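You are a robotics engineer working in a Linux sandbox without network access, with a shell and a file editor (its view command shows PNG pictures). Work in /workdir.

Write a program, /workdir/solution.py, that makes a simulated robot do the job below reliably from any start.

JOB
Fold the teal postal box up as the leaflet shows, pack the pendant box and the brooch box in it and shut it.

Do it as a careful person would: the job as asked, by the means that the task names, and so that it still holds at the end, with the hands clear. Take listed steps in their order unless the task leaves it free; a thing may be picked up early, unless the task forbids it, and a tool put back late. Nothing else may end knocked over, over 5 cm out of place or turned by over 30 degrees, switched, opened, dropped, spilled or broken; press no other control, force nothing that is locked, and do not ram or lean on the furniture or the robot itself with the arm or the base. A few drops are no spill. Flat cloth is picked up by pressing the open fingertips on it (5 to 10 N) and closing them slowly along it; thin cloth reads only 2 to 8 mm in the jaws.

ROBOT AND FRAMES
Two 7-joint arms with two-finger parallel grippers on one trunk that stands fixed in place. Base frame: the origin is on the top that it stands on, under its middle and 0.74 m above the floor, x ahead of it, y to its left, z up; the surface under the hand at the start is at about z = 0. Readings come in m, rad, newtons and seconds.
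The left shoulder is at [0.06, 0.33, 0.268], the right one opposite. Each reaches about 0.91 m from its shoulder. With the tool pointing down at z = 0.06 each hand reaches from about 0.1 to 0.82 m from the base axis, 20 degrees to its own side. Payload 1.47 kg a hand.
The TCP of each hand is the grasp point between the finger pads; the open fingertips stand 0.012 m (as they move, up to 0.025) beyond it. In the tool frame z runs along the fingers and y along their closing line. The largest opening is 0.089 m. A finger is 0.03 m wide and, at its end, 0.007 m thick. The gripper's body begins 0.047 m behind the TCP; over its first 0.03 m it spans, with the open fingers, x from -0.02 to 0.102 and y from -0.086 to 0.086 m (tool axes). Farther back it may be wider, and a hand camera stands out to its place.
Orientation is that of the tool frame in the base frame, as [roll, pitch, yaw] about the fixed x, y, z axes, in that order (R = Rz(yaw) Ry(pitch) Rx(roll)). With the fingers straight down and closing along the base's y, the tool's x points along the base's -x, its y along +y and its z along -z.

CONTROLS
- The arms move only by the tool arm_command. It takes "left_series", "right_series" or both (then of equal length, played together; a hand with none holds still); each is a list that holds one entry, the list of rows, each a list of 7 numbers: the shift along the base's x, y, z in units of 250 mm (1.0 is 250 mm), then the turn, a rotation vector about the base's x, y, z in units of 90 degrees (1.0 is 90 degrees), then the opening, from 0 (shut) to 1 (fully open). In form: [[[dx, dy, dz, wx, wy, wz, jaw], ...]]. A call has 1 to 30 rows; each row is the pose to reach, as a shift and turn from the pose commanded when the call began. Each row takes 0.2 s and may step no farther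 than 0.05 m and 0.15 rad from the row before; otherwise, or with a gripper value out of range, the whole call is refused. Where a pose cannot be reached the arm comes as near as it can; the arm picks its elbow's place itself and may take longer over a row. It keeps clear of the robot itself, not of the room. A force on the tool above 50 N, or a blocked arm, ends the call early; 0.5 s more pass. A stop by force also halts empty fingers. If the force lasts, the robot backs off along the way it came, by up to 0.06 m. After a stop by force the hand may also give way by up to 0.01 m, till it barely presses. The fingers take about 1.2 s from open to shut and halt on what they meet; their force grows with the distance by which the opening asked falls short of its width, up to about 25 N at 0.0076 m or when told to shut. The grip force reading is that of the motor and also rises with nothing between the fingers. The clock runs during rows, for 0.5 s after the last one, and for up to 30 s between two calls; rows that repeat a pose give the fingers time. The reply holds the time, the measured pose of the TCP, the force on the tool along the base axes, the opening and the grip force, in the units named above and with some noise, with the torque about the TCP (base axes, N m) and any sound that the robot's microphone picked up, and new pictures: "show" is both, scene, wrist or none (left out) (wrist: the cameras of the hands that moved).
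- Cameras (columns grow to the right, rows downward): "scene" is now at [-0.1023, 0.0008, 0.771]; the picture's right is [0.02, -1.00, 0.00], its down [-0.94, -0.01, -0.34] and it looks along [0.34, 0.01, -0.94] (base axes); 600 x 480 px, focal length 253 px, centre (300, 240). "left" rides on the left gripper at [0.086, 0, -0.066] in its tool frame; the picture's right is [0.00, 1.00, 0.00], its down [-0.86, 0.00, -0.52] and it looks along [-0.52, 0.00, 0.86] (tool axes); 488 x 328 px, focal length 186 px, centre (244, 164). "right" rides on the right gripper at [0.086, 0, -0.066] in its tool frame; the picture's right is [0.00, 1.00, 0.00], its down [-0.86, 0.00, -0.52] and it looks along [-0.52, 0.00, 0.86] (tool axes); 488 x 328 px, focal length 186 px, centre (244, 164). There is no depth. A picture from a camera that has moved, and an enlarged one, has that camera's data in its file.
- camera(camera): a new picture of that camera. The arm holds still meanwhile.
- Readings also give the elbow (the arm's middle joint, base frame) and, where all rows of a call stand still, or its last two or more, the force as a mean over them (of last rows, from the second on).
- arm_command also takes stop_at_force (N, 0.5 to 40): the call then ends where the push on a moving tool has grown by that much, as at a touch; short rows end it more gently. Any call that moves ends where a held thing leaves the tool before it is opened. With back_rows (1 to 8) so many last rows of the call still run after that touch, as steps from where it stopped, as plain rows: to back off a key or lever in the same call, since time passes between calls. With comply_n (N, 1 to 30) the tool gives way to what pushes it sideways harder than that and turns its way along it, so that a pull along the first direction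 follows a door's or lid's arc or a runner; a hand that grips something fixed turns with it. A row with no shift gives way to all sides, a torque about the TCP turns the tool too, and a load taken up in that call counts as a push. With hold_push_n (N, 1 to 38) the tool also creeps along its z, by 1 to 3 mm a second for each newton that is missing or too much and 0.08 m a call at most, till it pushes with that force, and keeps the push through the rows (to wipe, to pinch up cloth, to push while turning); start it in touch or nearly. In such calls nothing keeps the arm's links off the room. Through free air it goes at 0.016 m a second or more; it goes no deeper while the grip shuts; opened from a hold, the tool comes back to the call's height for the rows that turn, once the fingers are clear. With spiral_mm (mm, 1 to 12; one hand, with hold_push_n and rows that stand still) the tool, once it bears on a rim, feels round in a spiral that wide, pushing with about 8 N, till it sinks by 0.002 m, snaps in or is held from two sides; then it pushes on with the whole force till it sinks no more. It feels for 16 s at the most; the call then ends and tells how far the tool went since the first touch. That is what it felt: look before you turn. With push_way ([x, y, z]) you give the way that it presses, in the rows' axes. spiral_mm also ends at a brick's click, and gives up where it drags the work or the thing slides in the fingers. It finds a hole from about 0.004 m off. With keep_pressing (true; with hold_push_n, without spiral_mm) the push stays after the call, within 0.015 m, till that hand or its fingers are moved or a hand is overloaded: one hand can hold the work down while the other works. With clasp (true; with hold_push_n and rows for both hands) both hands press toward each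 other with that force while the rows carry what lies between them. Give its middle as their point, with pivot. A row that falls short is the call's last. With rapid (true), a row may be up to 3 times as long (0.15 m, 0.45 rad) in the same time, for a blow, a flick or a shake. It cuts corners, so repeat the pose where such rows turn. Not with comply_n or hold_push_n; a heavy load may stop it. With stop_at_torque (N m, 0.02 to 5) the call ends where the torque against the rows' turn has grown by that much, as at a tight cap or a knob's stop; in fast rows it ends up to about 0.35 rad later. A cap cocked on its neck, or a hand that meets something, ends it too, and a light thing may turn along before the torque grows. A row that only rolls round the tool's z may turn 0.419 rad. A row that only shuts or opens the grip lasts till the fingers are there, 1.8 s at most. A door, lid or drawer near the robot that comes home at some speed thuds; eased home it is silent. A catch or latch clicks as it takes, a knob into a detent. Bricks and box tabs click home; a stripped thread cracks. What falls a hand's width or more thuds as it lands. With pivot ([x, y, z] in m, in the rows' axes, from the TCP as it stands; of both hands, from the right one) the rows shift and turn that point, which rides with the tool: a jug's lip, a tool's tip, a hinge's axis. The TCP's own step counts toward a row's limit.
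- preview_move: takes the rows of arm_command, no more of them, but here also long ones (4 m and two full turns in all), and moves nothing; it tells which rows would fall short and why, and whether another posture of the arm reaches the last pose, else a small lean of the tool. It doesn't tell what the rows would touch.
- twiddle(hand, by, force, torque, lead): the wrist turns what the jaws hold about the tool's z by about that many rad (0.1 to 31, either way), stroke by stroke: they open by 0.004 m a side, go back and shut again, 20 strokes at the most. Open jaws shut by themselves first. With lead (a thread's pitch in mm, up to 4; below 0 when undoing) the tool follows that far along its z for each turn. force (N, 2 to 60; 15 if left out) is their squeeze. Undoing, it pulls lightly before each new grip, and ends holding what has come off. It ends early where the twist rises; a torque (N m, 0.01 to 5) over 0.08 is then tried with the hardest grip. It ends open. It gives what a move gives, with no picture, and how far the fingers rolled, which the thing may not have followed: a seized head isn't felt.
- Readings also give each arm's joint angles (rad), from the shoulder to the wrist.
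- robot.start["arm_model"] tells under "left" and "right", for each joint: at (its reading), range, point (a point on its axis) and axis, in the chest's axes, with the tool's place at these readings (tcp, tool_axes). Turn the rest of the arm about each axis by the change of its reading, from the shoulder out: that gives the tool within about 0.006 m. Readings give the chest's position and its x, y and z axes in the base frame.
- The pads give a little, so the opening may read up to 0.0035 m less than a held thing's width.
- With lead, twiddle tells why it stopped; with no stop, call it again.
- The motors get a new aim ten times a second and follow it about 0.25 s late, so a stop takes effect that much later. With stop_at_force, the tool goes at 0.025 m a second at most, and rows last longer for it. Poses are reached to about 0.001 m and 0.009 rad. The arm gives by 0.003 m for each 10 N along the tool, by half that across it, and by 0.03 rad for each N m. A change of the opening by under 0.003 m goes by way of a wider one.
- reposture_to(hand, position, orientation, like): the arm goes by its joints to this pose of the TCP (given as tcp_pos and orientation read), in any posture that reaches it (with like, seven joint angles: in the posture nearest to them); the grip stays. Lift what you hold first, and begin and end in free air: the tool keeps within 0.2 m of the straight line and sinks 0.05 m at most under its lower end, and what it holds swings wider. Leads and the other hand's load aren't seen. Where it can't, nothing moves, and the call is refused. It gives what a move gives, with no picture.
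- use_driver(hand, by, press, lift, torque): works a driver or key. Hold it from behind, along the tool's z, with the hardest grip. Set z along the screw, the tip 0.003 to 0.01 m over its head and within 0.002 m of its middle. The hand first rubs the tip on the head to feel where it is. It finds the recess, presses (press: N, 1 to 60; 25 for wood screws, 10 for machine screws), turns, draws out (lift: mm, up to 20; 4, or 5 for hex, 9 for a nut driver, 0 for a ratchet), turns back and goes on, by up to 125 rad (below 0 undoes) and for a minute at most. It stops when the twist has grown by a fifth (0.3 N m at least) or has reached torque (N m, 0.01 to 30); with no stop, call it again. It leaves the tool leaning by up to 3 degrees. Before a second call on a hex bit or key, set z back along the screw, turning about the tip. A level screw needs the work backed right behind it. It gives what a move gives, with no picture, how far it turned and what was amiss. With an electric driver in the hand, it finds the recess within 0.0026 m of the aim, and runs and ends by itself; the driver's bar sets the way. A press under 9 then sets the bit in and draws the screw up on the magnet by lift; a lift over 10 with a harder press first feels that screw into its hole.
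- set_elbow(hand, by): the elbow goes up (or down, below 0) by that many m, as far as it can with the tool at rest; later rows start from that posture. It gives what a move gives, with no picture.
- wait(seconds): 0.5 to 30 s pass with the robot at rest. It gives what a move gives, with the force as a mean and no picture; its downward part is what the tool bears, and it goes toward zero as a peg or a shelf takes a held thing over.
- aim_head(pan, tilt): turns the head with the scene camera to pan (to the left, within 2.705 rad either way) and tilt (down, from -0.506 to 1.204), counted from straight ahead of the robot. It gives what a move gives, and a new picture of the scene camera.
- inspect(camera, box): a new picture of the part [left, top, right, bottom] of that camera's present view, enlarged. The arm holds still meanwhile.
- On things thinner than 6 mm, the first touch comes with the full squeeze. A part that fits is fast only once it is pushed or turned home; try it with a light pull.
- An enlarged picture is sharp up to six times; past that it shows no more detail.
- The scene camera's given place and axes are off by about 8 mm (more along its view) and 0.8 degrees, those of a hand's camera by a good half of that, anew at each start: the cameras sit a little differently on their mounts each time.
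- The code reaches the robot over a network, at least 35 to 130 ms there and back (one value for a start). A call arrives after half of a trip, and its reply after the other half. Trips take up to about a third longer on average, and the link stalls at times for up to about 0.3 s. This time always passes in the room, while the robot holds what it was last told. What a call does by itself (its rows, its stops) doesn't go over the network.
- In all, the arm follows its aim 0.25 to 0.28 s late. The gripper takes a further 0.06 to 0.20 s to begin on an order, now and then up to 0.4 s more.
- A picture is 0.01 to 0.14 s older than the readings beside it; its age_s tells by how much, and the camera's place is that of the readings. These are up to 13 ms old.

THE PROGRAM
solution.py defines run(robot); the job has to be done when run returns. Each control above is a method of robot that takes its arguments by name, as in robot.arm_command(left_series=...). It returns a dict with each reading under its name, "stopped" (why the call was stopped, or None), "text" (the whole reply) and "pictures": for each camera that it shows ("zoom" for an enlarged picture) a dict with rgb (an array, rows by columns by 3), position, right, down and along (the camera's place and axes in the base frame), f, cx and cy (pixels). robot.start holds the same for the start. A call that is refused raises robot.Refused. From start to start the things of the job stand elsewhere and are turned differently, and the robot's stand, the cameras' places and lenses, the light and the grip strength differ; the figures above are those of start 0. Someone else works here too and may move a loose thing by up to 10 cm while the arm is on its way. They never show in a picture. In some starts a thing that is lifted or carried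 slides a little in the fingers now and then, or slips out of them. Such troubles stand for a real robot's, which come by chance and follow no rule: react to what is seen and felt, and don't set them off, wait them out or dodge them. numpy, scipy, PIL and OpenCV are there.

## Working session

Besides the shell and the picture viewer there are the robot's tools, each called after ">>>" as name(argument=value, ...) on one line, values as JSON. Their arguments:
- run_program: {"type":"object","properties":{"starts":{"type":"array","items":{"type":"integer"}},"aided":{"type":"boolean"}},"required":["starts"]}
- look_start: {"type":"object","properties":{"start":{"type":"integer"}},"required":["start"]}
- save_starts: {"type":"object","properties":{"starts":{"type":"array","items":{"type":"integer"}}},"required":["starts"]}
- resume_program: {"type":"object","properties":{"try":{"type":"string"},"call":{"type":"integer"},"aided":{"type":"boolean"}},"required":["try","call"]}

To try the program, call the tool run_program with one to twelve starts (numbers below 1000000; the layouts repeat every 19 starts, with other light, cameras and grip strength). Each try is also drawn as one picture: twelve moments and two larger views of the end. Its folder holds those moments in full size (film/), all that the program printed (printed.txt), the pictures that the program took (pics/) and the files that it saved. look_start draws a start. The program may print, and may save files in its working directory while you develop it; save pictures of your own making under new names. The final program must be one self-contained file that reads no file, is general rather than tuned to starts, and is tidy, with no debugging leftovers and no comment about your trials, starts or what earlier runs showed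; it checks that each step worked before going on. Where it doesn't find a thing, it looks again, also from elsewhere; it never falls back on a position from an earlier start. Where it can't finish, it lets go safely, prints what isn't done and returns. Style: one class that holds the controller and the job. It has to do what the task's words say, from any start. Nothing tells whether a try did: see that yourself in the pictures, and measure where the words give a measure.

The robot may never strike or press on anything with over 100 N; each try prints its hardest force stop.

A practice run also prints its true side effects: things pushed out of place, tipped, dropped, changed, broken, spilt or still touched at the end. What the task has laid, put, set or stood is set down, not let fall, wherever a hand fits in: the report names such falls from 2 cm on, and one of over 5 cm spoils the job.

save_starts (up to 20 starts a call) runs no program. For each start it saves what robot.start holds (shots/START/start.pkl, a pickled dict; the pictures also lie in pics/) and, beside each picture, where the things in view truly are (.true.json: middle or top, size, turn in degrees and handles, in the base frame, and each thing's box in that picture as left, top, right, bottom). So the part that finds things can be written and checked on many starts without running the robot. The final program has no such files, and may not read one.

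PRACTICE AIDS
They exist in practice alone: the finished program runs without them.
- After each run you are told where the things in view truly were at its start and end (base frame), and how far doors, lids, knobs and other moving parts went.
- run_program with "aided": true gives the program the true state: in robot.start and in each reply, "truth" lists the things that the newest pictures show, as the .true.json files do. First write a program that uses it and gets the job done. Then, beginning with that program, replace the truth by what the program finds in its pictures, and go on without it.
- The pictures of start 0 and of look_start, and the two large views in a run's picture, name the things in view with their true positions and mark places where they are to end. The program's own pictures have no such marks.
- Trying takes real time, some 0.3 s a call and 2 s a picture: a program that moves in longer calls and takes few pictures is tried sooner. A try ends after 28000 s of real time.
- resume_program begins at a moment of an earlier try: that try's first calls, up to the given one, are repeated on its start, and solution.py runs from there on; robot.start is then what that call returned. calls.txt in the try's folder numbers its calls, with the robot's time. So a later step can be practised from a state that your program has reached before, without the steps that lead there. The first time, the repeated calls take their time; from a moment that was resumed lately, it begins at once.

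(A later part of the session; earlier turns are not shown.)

```bash
cd /workdir; cat src/e_vision.py src/f_motion.py
```

```text
    # Vision

    def eye(self, view, mount=None):
        """A camera's place and axes, corrected for the way it sits on its mount."""
        mount = self.mounts[view.camera] if mount is None else mount
        return view.position + mount[3:] @ view.axes, turn(mount[:3]) @ view.axes

    def project(self, view, points, mount=None):
        position, axes = self.eye(view, mount)
        seen = (points - position) @ axes.T
        return view.centre + view.f * seen[..., :2] / np.maximum(seen[..., 2:], 1e-3)

    def rays(self, view, pixels=None):
        if pixels is None:
            pixels = np.stack(np.indices(view.shape)[::-1], -1)
        flat = (pixels - view.centre) / view.f
        rays = np.concatenate([flat, np.ones_like(flat[..., :1])], -1) @ self.eye(view)[1]
        return rays / np.linalg.norm(rays, axis=-1, keepdims=True)

    def on_table(self, view):
        """Which pixels look toward the table top."""
        position, rays = self.eye(view)[0], self.rays(view)
        ground = position - rays * position[2] / np.minimum(rays[..., 2:], -1e-3)
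        return self.beyond_edges(ground).max(-1) < -10

    @staticmethod
    def sample(image, pixels, outside=0):
        flat = np.clip(pixels, -1e4, 1e4).reshape(-1, 2)
        return ndimage.map_coordinates(image, flat.T[::-1], np.float32, order=1, cval=outside
                                       ).reshape(pixels.shape[:-1])

    def see(self, camera, picture=None):
        """A picture as maps of the colours that matter, and of what the robot hides."""
        picture = picture or self.call('camera', camera=camera)['pictures'][camera]
        view = View(camera, np.array(picture['position']) * 1000,
                    np.array([picture[axis] for axis in ('right', 'down', 'along')]),
                    picture['f'], np.array([picture['cx'], picture['cy']]) - 0.5,
                    picture['rgb'].shape[:2], None, None)
        position, rays = self.eye(view)[0], self.rays(view).astype(np.float32)
        balls = [ball for hand in HANDS for ball in self.balls_now(hand)]
        balls += [(MAST_SLANT * z, 0, 120 + z, 22) for z in range(0, 560, 20)]
        balls += [(x, 0, 105, 33) for x in range(-95, 60, 25)] + [(0, 0, 5, 56)]
        hidden = np.zeros(view.shape, bool)
        for *middle, radius in balls:
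            middle = np.float32(middle - position)
            if middle @ middle > (radius + 15) ** 2:
                hidden |= rays @ middle > np.sqrt(middle @ middle - (radius + 2) ** 2)

        rgb = cv2.GaussianBlur(picture['rgb'].astype(np.float32), (0, 0), 0.7) + 6
        tint = np.log(rgb[..., [0, 2]] / rgb[..., 1:2])
        plain = (np.abs(tint).max(-1) < 0.2) & ~hidden & (rgb.max(-1) < 255)
        top = plain & self.on_table(view)
        if top.sum() > 2000:
            self.greys[camera] = np.median(tint[top], 0), np.median(rgb[top, 1])
        grey, brightness = self.greys[camera]
        red, blue = np.moveaxis(tint - grey, -1, 0)
        dark = (rgb.max(-1) < 0.3 * brightness) & (np.maximum(abs(red), abs(blue)) < 0.2)
        hidden |= ndimage.binary_dilation(ndimage.binary_opening(dark, iterations=2), iterations=3)
        soft_red, soft_blue = (cv2.GaussianBlur(part, (0, 0), 1.2) for part in (red, blue))
        pale = (np.abs(soft_red - 0.02) < 0.07) & (rgb.max(-1) < 258)
        glare = np.clip((rgb[..., :2].min(-1) - max(212, brightness + 20)) / 28, 0, 1)
        cream = np.clip((-blue - 0.04) / 0.13, 0, 1) * (np.abs(red - 0.03) < 0.16)
        colours = {
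            BOX: np.clip((blue - red - 2 * np.abs(blue)) / 0.5 - 0.05, 0, 1),
            'pendant box': np.maximum(cream, glare),
            'brooch box': np.clip(np.minimum(red / 0.28, blue / 0.36), 0, 1),
            'grey': pale & (np.abs(soft_blue) < 0.035),
            'beige': pale & (np.abs(soft_blue + 0.1) < 0.055),
            'green': (soft_red < -0.12) & (soft_blue < -0.15),
            'wood': (soft_red > 0.12) & (soft_blue < -0.2)}
        return view._replace(colours={k: v.astype(np.float32) for k, v in colours.items()},
                             hidden=hidden)

    def covered(self, view, points, grow):
        """The pixels of the convex shape spanned by some points."""
        mask = np.zeros(view.shape, np.uint8)
        pixels = self.project(view, points)
        pixels = pixels[np.abs(pixels).max(1) < 1e4]
        if len(pixels) > 2:
            cv2.fillConvexPoly(mask, cv2.convexHull(pixels.round().astype(np.int32)), 1)
        return cv2.dilate(mask, np.ones((2 * grow + 1,) * 2)) > 0

    @staticmethod
    def leaflet_points(border=None):
        """Points all over the leaflet's sheet, or along a line that far outside its edge."""
        width, _, height, run = LEAFLET
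        a, b = np.meshgrid(np.linspace(-1, 1, 21), np.linspace(-1, 1, 15))
        length = np.hypot(run, height)
        if border is not None:
            rim = np.maximum(abs(a), abs(b)) == 1
            a, b = a[rim] * (1 + 2 * border / width), b[rim] * (1 + 2 * border / length)
        return np.stack([a * width, (b + 1) * run, (b + 1) * height], -1).reshape(-1, 3) / 2

    def masked(self, view, thing):
        """The view with the other known things hidden too."""
        hidden = view.hidden.copy()
        if self.leaflet is not None:
            hidden |= self.covered(view, place(self.leaflet_points(), self.leaflet), 2)
        for item in ITEMS:
            if item != thing and self.poses[item] is not None:
                hidden |= self.covered(view, self.surface(item, self.poses[item]), 2)
        if thing != BOX and self.pose is not None:
            for name, (axes, origin) in self.frames(BOX, self.pose).items():
                points = SOLIDS[name].edges[:, :3] @ axes.T + origin
                if points[:, 2].max() > 15:
                    hidden |= self.covered(view, points, 1)
        return view._replace(hidden=hidden)

    def search(self, evidence, points, middle, spans, steps, signs=1):
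        """The pose that puts points on the best evidence in the views, and how good that is."""
        best, spans, steps = np.array(middle, float), np.array(spans), np.array(steps, float)
        for level in range(3):
            poses = best + np.array(list(itertools.product(
                *(step * np.arange(-(span // step), span // step + 1)
                  for span, step in zip(spans, steps)))))
            few = points[::max(1, len(points) * len(poses) // 3_000_000)]
            scores, areas = np.zeros((2, len(poses)))
            for view, image in evidence:
                distance = np.linalg.norm(view.position - [best[0], best[1], 0])
                image = cv2.GaussianBlur(np.float32(image), (0, 0),
                                         0.5 + 0.4 * steps[0] * view.f / distance)
                pixels = self.project(view, place(few, poses))
                spread = np.clip(pixels, 0, view.shape[::-1])
                spread -= spread.mean(1, keepdims=True)
                area = np.sqrt(np.abs(np.linalg.det(np.swapaxes(spread, 1, 2) @ spread)))
                scores += area * (self.sample(image, pixels) * signs).mean(1)
                areas += area
            best, spans, steps = poses[scores.argmax()], 1.4 * steps, steps / 3
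        return best, scores.max() / (areas[scores.argmax()] + 1e-9)

    def find_table(self, views):
        """The table top, and how high whatever stands beyond each of its edges."""
        cell, half = 8, 150
        ground = np.dstack([*(np.indices((2 * half + 1,) * 2)[::-1] - half) * cell,
                            np.zeros((2 * half + 1,) * 2)])
        seen = {colour: np.max([self.sample(view.colours[colour] * ~view.hidden,
                                            self.project(view, ground)) for view in views], 0)
                for colour in ('grey', 'beige', 'green', 'wood')}
        evidence = seen['grey'] - 0.7 * seen['beige'] - 2 * (seen['green'] + seen['wood'])
        fits = []
        for yaw in range(0, 180):
            twist = cv2.getRotationMatrix2D((half, half), yaw, 1)
            sums = cv2.blur(cv2.warpAffine(evidence, twist, evidence.shape),
                            (TABLE[0] // cell + 1, TABLE[1] // cell + 1),
                            borderType=cv2.BORDER_CONSTANT)
            _, score, _, spot = cv2.minMaxLoc(sums)
            fits.append((score, *(spin(yaw)[:2, :2] @ (np.array(spot) - half) * cell), yaw))
        self.table = np.array(max(fits)[1:])
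        beyond = self.beyond_edges(ground)
        for edge in range(4):
            strip = (np.abs(beyond[..., edge] - 90) < 60) & (np.sort(beyond)[..., -2] < 0)
            wall, bench, drop = (seen[colour][strip].sum() for colour in ('beige', 'green', 'wood'))
            self.edge_heights[edge] = -1000 if drop > max(wall, bench) else \
                250 if bench > wall else 3000

    def find_leaflet(self, views):
        """Seek the leaflet's stand; once it is known, only its edges are fitted anew."""
        evidence = []
        for view in views:
            sheet = np.maximum(view.colours['beige'], view.colours[BOX])
            image = np.where(self.on_table(view), sheet, view.colours[BOX])
            image -= view.colours['grey'] + view.colours['green'] + view.colours['wood']
            if self.pose is not None:
                image *= ~self.covered(view, self.surface(BOX, self.pose), 1)
            evidence.append((view, image * ~view.hidden))
        pose, score = self.leaflet, 1
        if pose is None:
            pose, score = self.search(evidence, self.leaflet_points(), self.table,
                                      (560, 560, 180), (35, 35, 12))
        if score > 0.1:
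            rims = np.array([self.leaflet_points(-7), self.leaflet_points(7)])
            self.leaflet, _ = self.search(evidence, rims.reshape(-1, 3), pose, (42, 42, 10),
                                          (6, 6, 2), np.repeat([1, -1], rims.shape[1]))

    def guesses(self, thing, views):
        """Rough poses, anywhere on the table, at which a thing covers its colour in views."""
        evidence, blobs = [], []
        points = self.surface(thing)
        for view in views:
            colour = view.colours[thing] * (self.on_table(view) | (thing == BOX))
            evidence.append((view, (2 * colour - 1) * ~view.hidden))
            solidly = ndimage.binary_opening(colour * ~view.hidden > 0.6, iterations=2)
            _, _, stats, middles = cv2.connectedComponentsWithStats(np.uint8(solidly))
            position = self.eye(view)[0]
            for area, line in zip(stats[1:, 4], self.rays(view, middles[1:])):
                reach = (points[:, 2].mean() - position[2]) / line[2]
                share = area * (reach / view.f) ** 2 / np.ptp(points[:, :2], axis=0).prod()
                blobs.append((abs(np.log(share)), position + reach * line))
        size = np.abs(points[:, :2]).max()
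        fits = [self.search(evidence, points, (*middle[:2], yaw), (0.5 * size, 0.5 * size, 45),
                            (size / 14 + 2, size / 14 + 2, 9))
                for _, middle in sorted(blobs, key=lambda blob: blob[0])[:3]
                for yaw in range(0, 360, 90)]
        return [pose for pose, score in fits if score > 0.2]

    def outline(self, view, frames):
        """Samples of a thing's edges at which its colour should begin or end in a view."""
        names = np.concatenate([[name] * len(SOLIDS[name].edges) for name in frames])
        edges = np.concatenate([SOLIDS[name].edges for name in frames])
        pixels = self.project(view, self.carried(frames, names, edges[:, :3]))
        along = self.project(view, self.carried(frames, names, edges[:, :3] + edges[:, 3:])) - pixels
        across = along[:, ::-1] * [1, -1] / (np.linalg.norm(along, axis=1, keepdims=True) + 1e-9)
        keep = np.flatnonzero(self.sample(view.hidden, pixels, 1) < 0.01)
        ahead, behind = (self.shows_face(frames, self.eye(view)[0],
                                         self.rays(view, pixels[keep] + s * across[keep]))
                         for s in (0.6, -0.6))
        across[keep[behind]] *= -1
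        keep = keep[ahead != behind]
        return names[keep], edges[keep, :3], pixels[keep], across[keep]

    @staticmethod
    def carried(frames, names, points):
        moved = np.empty_like(points)
        for name, (axes, origin) in frames.items():
            mine = names == name
            moved[mine] = points[mine] @ axes.T + origin
        return moved

    def match(self, view, thing, pixels, inward, reach):
        """How far inward the colour really begins at each sample, and how sharply."""
        shifts = np.arange(-reach - 2, reach + 2.1, 0.5)
        line = pixels[:, None] + shifts[:, None] * inward[:, None]
        profile = self.sample(view.colours[thing], line, np.nan)
        profile[self.sample(view.hidden, line) > 0] = np.nan
        rise, shifts = np.nan_to_num(profile[:, 4:] - profile[:, :-4]), shifts[2:-2]
        peak = (rise * np.exp(-0.5 * (shifts / reach) ** 2))[:, 2:-2].argmax(1) + 2
        weights = np.maximum(rise, 1e-6) ** 2 * (np.abs(shifts - shifts[peak, None]) < 1.6)
        return weights @ shifts / weights.sum(1), rise[np.arange(len(peak)), peak]

    def refine(self, thing, views, pose, shape=None, free=(), cameras=(), reaches=(14, 7, 3, 2),
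               least=25):
        """Fit a thing's pose, its free creases and some cameras' mounts to the edges in views.

        The fit's quality is the share of the edges' samples that were met, of some at least.
        """
        shape = shape or self.folds
        start = np.r_[pose, [shape[name] for name in free], np.zeros(6 * len(cameras))]
        doubt = np.r_[15, 15, 8, [8] * len(free), np.tile([0.5] * 3 + [5] * 3, len(cameras))]
        values = start.copy()
        count = 3 + len(free)

        def frames(values):
            return self.frames(thing, values[:3], {**shape, **dict(zip(free, values[3:count]))})

        def misses(values, samples):
            mounts, now = dict(zip(cameras, values[count:].reshape(-1, 6))), frames(values)
            return np.concatenate([
                ((self.project(view, self.carried(now, names, points), mounts.get(view.camera))
                  - targets) * inward).sum(1) for view, names, points, targets, inward in samples])

        for reach in reaches:
            samples, expected = [], 0
            self.mounts.update(zip(cameras, values[count:].reshape(-1, 6)))
            for view in views:
                names, points, pixels, inward = self.outline(view, frames(values))
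                shift, rise = self.match(view, thing, pixels, inward, reach)
                met, expected = rise > 0.15, expected + len(names)
                samples.append((view, names[met], points[met],
                                (pixels + shift[:, None] * inward)[met], inward[met]))
            miss = misses(values, samples)
            rates = np.stack([(misses(values + step, samples) - miss) / step.sum()
                              for step in np.diag(doubt / 100)], 1)
            step = np.zeros(len(values))
            for _ in range(8):
                weights = 0.25 / (1 + ((miss + rates @ step) * 4 / reach) ** 2)
                step = -np.linalg.solve((rates.T * weights) @ rates + np.diag(doubt ** -2.0),
                                        (rates.T * weights) @ miss + (values - start) / doubt ** 2)
            values = values + step
        self.mounts.update(zip(cameras, values[count:].reshape(-1, 6)))
        met = (np.abs(miss + rates @ step) < 1.2).sum()
        return Fit(met / max(expected, least), values[:3],
                   {**shape, **dict(zip(free, values[3:count]))})

    def support(self, views, pose, shape):
        """How well the views bear out the postal box in a pose and shape."""
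        frames, total = self.frames(BOX, pose, shape), 0
        for view in views:
            _, _, pixels, inward = self.outline(view, frames)
            total += (np.minimum(self.match(view, BOX, pixels, inward, 1.5)[1], 0.4) - 0.15).sum()
        return total

    def fits(self, thing, views, pose, shapes):
        """A thing fitted from a pose: the box in its likeliest shape, on its floor and reared."""
        if thing != BOX:
            known = pose is self.poses[thing]
            return [self.refine(thing, views, pose, least=25 if known else 65)]
        fits = []
        for reared in (0, 1) if shapes[-1]['back wall'] > 15 else (0,):
            some = [{**shape, 'reared': reared} for shape in shapes]
            near = self.refine(BOX, views, pose, some[-1]).pose
            shape = max(some, key=partial(self.support, views, near))
            free = [name for name in list(PANELS)[1:] if max(each[name] for each in some) > 3]
            fits.append(self.refine(BOX, views, near, shape, free, least=100))
        return fits

    def find(self, thing, views, shapes=(), anywhere=True):
        """Seek a thing where it was, else anywhere, and note what is found; whether it was."""
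        views, changed = [self.masked(view, thing) for view in views], bool(shapes)
        shapes = shapes or [self.folds]
        fits = [Fit(0, None, None)]
        if self.poses[thing] is not None:
            fits += self.fits(thing, views, self.poses[thing], shapes)
        if anywhere and max(fit.quality for fit in fits) < 0.6:
            fits += [fit for pose in self.guesses(thing, views)
                     for fit in self.fits(thing, views, pose, shapes)]
        best = max(fits, key=lambda fit: fit.quality)
        self.dev(thing, best)
        if best.quality > 0.5:
            self.note(thing, best.pose)
            self.folds = best.shape if changed else {**self.folds, 'reared': best.shape['reared']}
        return best.quality > 0.5

    def check_on(self, item, view):
        """Seek a small box afresh if its place is in plain sight."""
        pixels = None if self.poses[item] is None else self.project(
            view, self.surface(item, self.poses[item]))
        if pixels is None or self.sample(self.masked(view, item).hidden, pixels, 1).mean() < 0.2:
            self.find(item, [view])

    # Motion

    def call(self, control, **arguments):
        try:
            reply = getattr(self.robot, control)(**arguments)
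        except self.robot.Refused as refusal:
            raise Setback(f'{control} was refused: {refusal}') from refusal
        if 'left_tcp_pos' in reply:
            self.reading = reply
        for hand, reason in re.findall(r'(left|right) hand (out of reach.*)', reply['text']):
            self.barred[hand].append(self.joints(hand)[0])
            reply['stopped'] = reason
        return reply

    def move(self, hand, path, step=40, swing=7, rest=0, holding=False, **options):
        """Take a hand through way points in the base frame, by steps of a fifth of a second."""
        rows = spaced([self.aim[hand], *path], step, swing)[1:]
        rows += rows[-1:] * rest
        restarts = 0
        while rows:
            start = self.aim[hand]
            tcp = start.tip - start.axes[:, 2] * finger_reach(start.opening)
            opening, series = start.opening, []
            for row in rows[:30]:
                # The gripper makes small changes by way of a wide opening, so they are left out.
                left = abs(rows[-1].opening - row.opening)
                if abs(row.opening - opening) >= 3.6 and not 0.01 < left < 3.6:
                    opening = row.opening
                shift = row.tip - row.axes[:, 2] * finger_reach(opening) - tcp
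                series.append([*shift / 250, *turn_between(start.axes, row.axes) / 90,
                               np.clip(opening / OPEN, 0, 1)])
            reply = self.call('arm_command', **{f'{hand}_series': [np.array(series).tolist()]},
                              **options)
            if not reply['stopped']:
                self.aim[hand] = rows[len(series) - 1]._replace(opening=opening)
                rows = rows[len(series):]
                continue
            done = max(int((re.findall(r'row (\d+)', reply['stopped']) or [1])[0]) - 1, 0)
            helper, press = OTHER[hand], self.aim[OTHER[hand]]
            self.call('wait', seconds=0.6)
            self.aim = {each: self.measured(each) for each in HANDS}
            restarts += 1
            if holding or restarts > 3 or 'held thing' not in reply['stopped']:
                raise Setback(f'the {hand} hand was stopped: {reply["stopped"]}')
            # A stop relaxes both arms, so a hand that held the box down has to press anew.
            if press.tip[2] < self.aim[helper].tip[2] - 2 and self.force(helper)[2] < 10:
                self.move(helper, [press], 5)
            rows = spaced([self.aim[hand], rows[done]], 10, swing)[1:] + rows[done + 1:]

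    def go(self, hand, path, *pace, **options):
        """Take a hand through way points in the box frame."""
        self.move(hand, [placed(point, self.pose) for point in path], *pace, **options)

    def set_jaws(self, hand, opening, rest=1):
        self.move(hand, [self.aim[hand]._replace(opening=opening)], rest=rest)

    def rise(self, hand, height):
        """Loosen the fingers and lift the hand straight up."""
        loose = self.aim[hand]._replace(opening=np.clip(self.aim[hand].opening + 6, 25, OPEN))
        self.move(hand, [lifted(loose, 1), raised(loose, max(height, loose.tip[2]))], 25, rest=1)

    def free_postures(self, hand):
        """Postures in the air, to pass through or to wait in; the first ones are for resting."""
        grid = np.array(list(itertools.product(
            (0, -120, 120), (270, 360, 460), (330, 430, 220), (-10, 15, -35, 40, -60, 70, -85, 100))))
        camera, far, height, bearing = grid.T
        bearing = -SIDE[hand] * bearing
        tips = np.c_[self.arms[hand]['points'][0, :2] + far[:, None] * ray(bearing), height]
        joints, found = self.posture(hand, Way(tips, spin(bearing + camera) @ tool(0), OPEN))
        return joints[found & (self.joint_room(hand, joints) > 0.15)]

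    def airspace(self, hand, joints, other):
        """The clearance of postures on the way, with the other arm's balls where they are."""
        balls = self.balls(hand, joints, self.aim[hand].opening)
        gaps = [self.clearance(hand, balls), gap(balls[:, 4:], other[4:]) - SHYNESS,
                (balls[:, 17:, 2] - balls[:, 17:, 3]).min(1) - 25]
        if self.pose is not None:
            gaps.append(gap(balls[:, 14:], as_balls(self.surface(BOX, self.pose)[::2])))
        return np.min(gaps, 0)

    def route(self, hand, ends, other):
        """Postures that lead from one to another, each straight from the last; None if none do."""
        _, _, tcp, axes = self.links(hand, ends)
        above = [self.follow(hand, ends, Way(tcp + height * UP, axes, OPEN), 8)[0]
                 for height in (70, 150, 240)]
        stops = np.concatenate([ends, *above, self.stops[hand]])
        room = self.airspace(hand, stops, other)
        if room[1] < 0:
            return None
        limits = np.minimum(room - 3, 20)
        usable = np.flatnonzero((room > 22) & (self.joint_room(hand, stops) > 0.1)
                                | (np.arange(len(stops)) < 8))
        lengths = np.linalg.norm((stops[:, None] - stops) * [3, 3, 2, 2, 1, 1, 0.6], axis=-1)

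        def clear(first, second):
            first, second = np.broadcast_arrays(first, second)
            shares = np.linspace(0, 1, int(lengths[first, second].max() * 4) + 3)
            joints = np.linspace(stops[first], stops[second], len(shares), axis=1)
            room = self.airspace(hand, joints.reshape(-1, 7), other).reshape(len(first), -1)
            floor = np.minimum(np.minimum(limits[first], limits[second]), 20)
            return (room > np.maximum(floor, limits[:2].min())[:, None]).all(1)

        for pool in (usable[:2], usable[:8], usable):
            pairs = np.array(list(itertools.product(pool[clear(0, pool)], pool[clear(pool, 1)])))
            first, second = pairs.T
            pairs = pairs[np.argsort(lengths[0, first] + lengths[first, second]
                                     + lengths[second, 1], kind='stable')][:400]
            for some in np.array_split(pairs, len(pairs) // 25 + 1):
                good = some[clear(*some.T)]
                if len(good):
                    return stops[[i for i in dict.fromkeys(good[0]) if i > 1] + [1]]
        return None

    def swing_through(self, hand, postures):
        """Go by the joints, in hops short enough to keep to the planned way."""
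        for goal in postures:
            start = self.joints(hand)[0]
            count = int(np.abs((goal - start) * [1, 1, 1, 1, 0.7, 0.7, 0.5]).max() / 0.8) + 1
            for joints in np.linspace(start, goal, count + 1)[1:]:
                _, _, tcp, axes = self.links(hand, np.linspace(self.joints(hand)[0], joints, 6))
                opening = self.aim[hand].opening
                path = [Way(*point, opening)
                        for point in zip(tcp + axes[..., 2] * finger_reach(opening), axes)]
                try:
                    stopped = self.call(
                        'reposture_to', hand=hand, position=(tcp[-1] / 1000).tolist(),
                        orientation=Rotation.from_matrix(axes[-1]).as_euler('xyz').tolist(),
                        like=joints.tolist())['stopped']
                except Setback:
                    self.move(hand, path[1:], 20, 4)
                    stopped = np.abs(self.joints(hand) - joints).max() > 0.25 and 'off its way'
                self.aim[hand] = path[-1]
                if stopped:
                    self.aim = {each: self.measured(each) for each in HANDS}
                    raise Setback(f'the {hand} arm was stopped: {stopped}')

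    def travel(self, *legs):
        """Go to a series of (hand, posture), if the whole series is clear; whether it is."""
        now, routes = {hand: self.joints(hand) for hand in HANDS}, []
        for hand, goal in legs:
            other = self.balls(OTHER[hand], now[OTHER[hand]], self.aim[OTHER[hand]].opening)[0]
            routes.append(self.route(hand, np.r_[now[hand], [goal]], other))
            if routes[-1] is None:
                return False
            now[hand] = goal[None]
        for (hand, _), postures in zip(legs, routes):
            self.swing_through(hand, postures)
        return True

    def waiting_postures(self, hand, busy, wide):
        """A few postures, the nearest first, in which an arm keeps wide of the other's balls."""
        stops = np.r_[self.joints(hand), self.stops[hand]]
        busy = busy[..., 4:, :].reshape(-1, 4)
        room = np.minimum(self.airspace(hand, stops, busy[:5]) + wide - 40,
                          gap(self.balls(hand, stops, OPEN)[:, 4:], busy))
        order = np.argsort(np.abs(stops - stops[0]).sum(1) + np.maximum(wide - room, 0))
        return stops[order[room[order] > 10][:30:6]]

    def rest(self, skip=0):
        """Draw the arms back, out of each other's way and of the scene camera's."""
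        for hand in HANDS * 2:
            clear = self.airspace(hand, self.stops[hand], self.balls_now(OTHER[hand])) > 35
            for goal in self.stops[hand][clear][skip:][:2]:
                if np.abs(goal - self.joints(hand)).max() < 0.1 or self.travel((hand, goal)):
                    break

    def approach(self, goals, busy):
        """Bring the hands to postures, if they can; one without keeps clear of the busy balls."""
        def series():
            choices = [goals]
            for hand in set(HANDS) - set(goals):
                choices = [{**goals, hand: posture}
                           for posture in self.waiting_postures(hand, busy, 40)]
            for choice, order in itertools.product(choices, (HANDS, HANDS[::-1])):
                yield [(hand, choice[hand]) for hand in order]
            for choice, first in itertools.product(choices[:1], goals):
                second = OTHER[first]
                ends = self.balls(first, np.r_[self.joints(first), [goals[first]]], OPEN)
                for aside in self.waiting_postures(second, ends, 120):
                    yield (second, aside), (first, choice[first]), (second, choice[second])

        if any(self.travel(*legs) for legs in series()):
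            return True
        self.rest()
        return any(self.travel(*legs) for legs in series())
```

```bash
cd /workdir; cat src/g_plan.py; cat src/z_dev.py
```

```text
    # Planning

    def track(self, hand, points, style, ignore=()):
        """Follow way points, for many cases at once: first postures, balls and clearances."""
        first, reached = self.posture(hand, points[0], style)
        alive, joints = np.flatnonzero(reached), first[reached]
        balls = np.zeros((len(first), len(points), 37, 4), np.float32)
        room = np.full((len(first), len(points)), -np.inf)
        for i, point in enumerate(points):
            if not len(alive):
                break
            joints, found = self.follow(hand, joints, Way(point.tip[alive], point.axes[alive],
                                                          point.opening))
            balls[alive, i] = self.balls(hand, joints, point.opening)
            room[alive, i] = np.minimum(self.clearance(hand, balls[alive, i], ignore),
                                        200 * (self.joint_room(hand, joints) - 0.06) * found)
            joints, alive = (part[room[alive, i] > 0] for part in (joints, alive))
        return first, balls, room

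    def rate(self, task, poses, enough, hands=HANDS):
        """For each pose of the box, the clearance of the best way to do a task, and its plan."""
        sweep = np.stack([self.rim(BOX, shape) for shape in task.shapes])
        sweep = sweep[:, np.ptp(sweep, axis=0).max(1) > 1].reshape(-1, 3)
        limit = np.full(len(poses), enough)
        if len(sweep):
            limit = np.minimum(limit, self.box_room(thinned(sweep, 20), poses))
        packed, pace = self.contents(), (130, 30) if len(poses) > 1 else (40, 10)
        best, plans, tracks = np.zeros(len(poses)), [None] * len(poses), {}

        def tracked(hand, path, style):
            key = hand, id(path), style
            if key not in tracks:
                points = [placed(point, poses) for point in spaced(path, *pace)]
                first, balls, room = self.track(hand, points, style, packed)
                low = [self.beyond_edges(point.tip).max(-1) for point in points
                       if point.tip[0, 2] < 4]
                tracks[key] = first, balls, np.min([room.min(1), *np.negative(low)], 0)
            return tracks[key]

        styles = [(work, hold) for work in STYLES for hold in STYLES if STYLES[0] in (work, hold)]
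        for (style, hold_style), option, hand in itertools.product(styles, task.options, hands):
            if (best + 3 > limit).all() or not option.hold and hold_style != STYLES[0]:
                continue
            first, balls, room = tracked(hand, option.path, style)
            room, postures = np.minimum(room, limit), {hand: first}
            if option.hold and (room > best + 3).any():
                postures[OTHER[hand]], held, held_room = tracked(OTHER[hand], option.hold, hold_style)
                room = np.minimum(room, held_room)
                mine = np.flatnonzero(room > best + 3)
                one, two = balls[mine][:, :, None], held[mine][:, None]
                apart = np.minimum(gap(one[..., 4:17, :], two[..., 4:, :]),
                                   gap(one[..., 17:, :], two[..., 4:17, :]))
                apart[:, 0, 0] -= SHYNESS
                room[mine] = np.minimum(room[mine], apart.min((1, 2)))
            for i in np.flatnonzero(room > best + 3):
                best[i] = room[i]
                plans[i] = Plan(option, hand, {k: v[i] for k, v in postures.items()}, balls[i])
        return best, plans

    def carry_grips(self):
        """Ways to take hold of the box: by a side that stands, or else by pressing on it."""
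        walls = [s for name, s in SIDE.items() if self.folds[f'{name} side'] > 60]
        axes, origin = self.frames(BOX, (0, 0, 0))['floor']
        if walls:
            return [way(origin + axes @ (87 * s, 0, 22), tool(camera), 36)
                    for s in walls for camera in (90, 270)]
        return [way((0, v, CARD), tool(camera), 70) for v in (-100, 30, 160)
                for camera in (0, 90, 180, 270)]

    def carry_map(self):
        """Poses that the box may take, with a graph of the carries and new grips between them."""
        counts, steps = np.array([41, 41, 36]), np.array([25, 25, 10])
        cells = np.stack(np.indices(counts), -1).reshape(-1, 3)
        poses = self.pose + (cells - counts // 2) * steps
        points = thinned(self.rim(BOX), 20)
        floor = min(12, self.box_room(points, self.pose) - 2)
        keep = np.arange(len(poses))
        for few in (points[-1:], points[::12], points):
            room = self.box_room(few, poses[keep])
            keep, room = keep[room > floor], room[room > floor]
        poses, count = poses[keep], len(keep)
        torus = cKDTree(cells[keep], boxsize=[99, 99, counts[2]])
        first, second = torus.query_pairs(1.8, output_type='ndarray').T
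        crowding = 1 + np.maximum(25 - room, 0) / 4
        lengths = pose_distance(poses[first], poses[second]) * (crowding[first] + crowding[second]) / 2
        grips = list(itertools.product(HANDS, self.carry_grips()))
        packed = self.contents()
        changes, edges = pose_change(poses[first], poses[second]), []
        for layer, (hand, grip) in enumerate(grips, 1):
            joints, _, room = self.track(hand, [placed(point, poses) for point in
                                                (raised(grip, self.hover()), grip)], STYLES[0], packed)
            good = room.min(1) > 10
            linked = good[first] & good[second] & (np.abs(joints[first] - joints[second]).max(1) < 1)
            if grip.tip[2] <= CARD:
                # Pressed card turns as a pull at that point turns it, however the hand turns.
                lever = 45 - grip.tip[1]
                pull = ((changes[:, :2] * ray(poses[first, 2])).sum(1)
                        - grip.tip[1] * np.radians(changes[:, 2]))
                linked &= abs(np.degrees(lever * pull / (115 ** 2 + lever ** 2)) - changes[:, 2]) < 4
            edges.append((first[linked] + layer * count, second[linked] + layer * count,
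                          lengths[linked]))
            good = np.flatnonzero(good)
            edges.append((good, good + layer * count, np.full(len(good), 120)))
        first, second, lengths = map(np.concatenate, zip(*edges))
        size = count * (len(grips) + 1)
        return poses, grips, sparse.csr_matrix((lengths, (first, second)), (size, size))

    def best_place(self, stages, poses, costs):
        """Which pose serves the most of the tasks to come, and the cheapest of those."""
        pool = np.flatnonzero(np.isfinite(costs) & np.all(
            [pose_distance(poses, pose) > 30 for pose in self.bad_places], 0))
        pool = pool[np.argsort(costs[pool])]
        pool = pool[np.unique((np.linspace(0, 1, 500) ** 2 * (len(pool) - 1)).astype(int))]
        shape, chosen, flat = dict(self.folds), None, len(self.carry_grips()) > 4
        for stage in stages:
            tasks = [task for task in (build(shape) for build in stage) if not task.done]
            if not tasks:
                continue
            rooms = np.array([self.rate(task, poses[pool], 18)[0] for task in tasks])
            least = 15 if chosen is not None else np.clip(rooms.max(), 8, 12 if flat else 15)
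            served = (rooms >= least).sum(0)
            if not served.any():
                break
            pool = pool[served >= (1 if flat else served.max())]
            chosen = pool[0]
            if flat or served.max() < len(tasks):
                break
            for task in tasks:
                shape = {name: angle if task.shapes[-1][name] == task.shapes[0][name]
                         else task.shapes[-1][name] for name, angle in shape.items()}
        return chosen



SHORT = {'left side': 'ls', 'right side': 'rs', 'left front ear': 'lfe', 'right front ear': 'rfe', 'left back ear': 'lbe',
         'right back ear': 'rbe', 'front wall': 'fw', 'wall top': 'wt', 'inner wall': 'iw', 'back wall': 'bw', 'lid': 'lid',
         'left wing': 'lw', 'right wing': 'rw', 'flap': 'fl'}
import builtins, os
LOG = open('log.txt', 'w')
def log(*a, show=False):
    builtins.print(*a, file=LOG, flush=True)
    if show: builtins.print(*a)
SEEN = Counter()
def print(*a):
    SEEN[str(a[0])[:50]] += 1
    log(*a, show=' with the ' not in str(a[0]) and 'shift' not in str(a[0]) and SEEN[str(a[0])[:50]] < 3)
_call = BoxFolder.call
def call(self, control, **arguments):
    reply = _call(self, control, **arguments)
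    self.count = getattr(self, 'count', 0) + 1
    if not hasattr(self, 'truth'): self.truth = {}
    if control not in ('camera', 'aim_head'): self.truth = {}
    for t in reply.get('truth') or []:
        if control in ('camera', 'aim_head'):
            self.truth[t['name'].replace('teal postal box', '').strip().replace('lid ', '') or BOX] = t
    if reply.get('stopped'):
        log('   STOP', self.count, reply['stopped'][:70], self.reading['left_force'], self.reading['right_force'], show='held thing' not in reply['stopped'])
    for line in reply['text'].split('\n'):
        if 'heard' in line or 'out of reach' in line: log('   !', self.count, line[:120], show='click' not in line)
    if control == 'arm_command' and self.pose is not None:
        h = 'left' if 'left_series' in arguments else 'right'
        builtins.print(self.count, h[0], self.tip(h), f'w{self.measured(h).opening:.0f}', self.force('left'), self.force('right'), file=TRACE, flush=True)
    if control in ('arm_command', 'reposture_to') and self.leaflet is not None:
        for h in HANDS:
            b = self.balls_now(h); c = self.room(b[None, 4:], list(ITEMS))[0]
            if c < 0: log('   tight', self.count, h, round(c), np.argmin([self.room(x[None], list(ITEMS)) for x in b[4:]]) + 4, self.measured(h).tip)
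    for t in reply.get('truth') or []:
        if t['name'] == 'postal box leaflet' and self.leaflet is not None:
            now = np.r_[np.array(t['centre'][:2]) * 1000, t['yaw']]
            if np.abs(now - getattr(self, 'leaf', 0)).max() > 1.5:
                self.leaf = now; e = self.leaflet + np.r_[ray(self.leaflet[2] + 90) * 96.5, 0] - now
                log('   LEAFLET', self.count, now, 'est err', e[:2] @ spin(now[2])[:2, :2], round(wrap(e[2], 180), 1))
    if control == 'wait' and arguments['seconds'] >= 1 and 'truth' in self.robot.start and PEEK:
        T = {t['name'].replace('teal postal box', '').strip().replace('lid ', ''): t for c in ('scene', *HANDS) for t in self.robot.camera(camera=c).get('truth') or []}
        self.count += 3
        log('      peek', ' '.join(f"{SHORT[k]}={t['now']:.0f}" for k, t in T.items() if k in SHORT and abs(t['now'] - self.folds[k]) > 8))
    return reply
PEEK = True
TRACE = open('trace.txt', 'w')
def dev(self, thing, fit):
    T = getattr(self, 'truth', {}); q, pose, folds = fit
    out = f'   [{getattr(self, "count", 0)}] {thing[:7]} q{q:.2f}'
    if pose is None: return log(out)
    out += ' %.0f,%.0f,%.0f' % tuple(pose)
    if thing in ITEMS:
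        t = T.get(thing)
        if t: out += ' err %.1f %.1f %.1f' % tuple(np.r_[pose[:2] - np.array(t['centre'][:2]) * 1000, wrap(pose[2] - t['yaw'], 90)])
        return log(out)
    if BOX in T:
        yaw = T[BOX]['yaw']; flat = not T[BOX].get('tilt')
        cs = [np.array(T[k]['pivot'][:2]) * 1000 - spin(yaw)[:2, :2] @ m for k, m in
              (('back wall', (0, 64)), ('front wall', (0, -64)), ('left side', (-86.5, 0)), ('right side', (86.5, 0))) if k in T and (flat or k == 'back wall')]
        if flat: cs.append(np.array(T[BOX]['centre'][:2]) * 1000)
        else: out += f' tilt{T[BOX]["tilt"]:.0f}'
        if cs: out += ' err ' + ' '.join(f'{x:.1f}' for x in np.r_[(pose[:2] - np.mean(cs, 0)) @ spin(yaw)[:2, :2], wrap(pose[2] - yaw)])
    last = self.__dict__.setdefault('last', {})
    for k, a in folds.items():
        t = T.get(k, {}).get('now', np.nan)
        if k in SHORT and (abs(a - last.get(k, 0)) > 6 or abs(a - t) > 7):
            out += f' {SHORT[k]}={a:.0f}' + (f'({t:.0f})' if abs(a - t) > 1.5 else '' if t == t else '?'); last[k] = a
    log(out + (' reared' if folds['reared'] else ''))
import pickle, copy
_find = BoxFolder.find
STATES = open('states.pkl', 'wb')
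def find(self, thing, views, shapes=(), anywhere=True):
    keep = {k: getattr(self, k, None) for k in ('aim', 'mounts', 'greys', 'table', 'edge_heights', 'leaflet', 'poses', 'folds', 'count', 'truth')}
    keep['aim'] = {h: tuple(w) for h, w in self.aim.items()}
    keep['reading'] = {k: v for k, v in self.reading.items() if k not in ('pictures', 'truth', 'text')}
    pickle.dump((keep, thing, [v.camera for v in views], list(shapes)), STATES); STATES.flush()
    return _find(self, thing, views, shapes, anywhere)
BoxFolder.find = find
BoxFolder.call, BoxFolder.dev = call, dev
np.set_printoptions(precision=1, suppress=True, linewidth=200)
```

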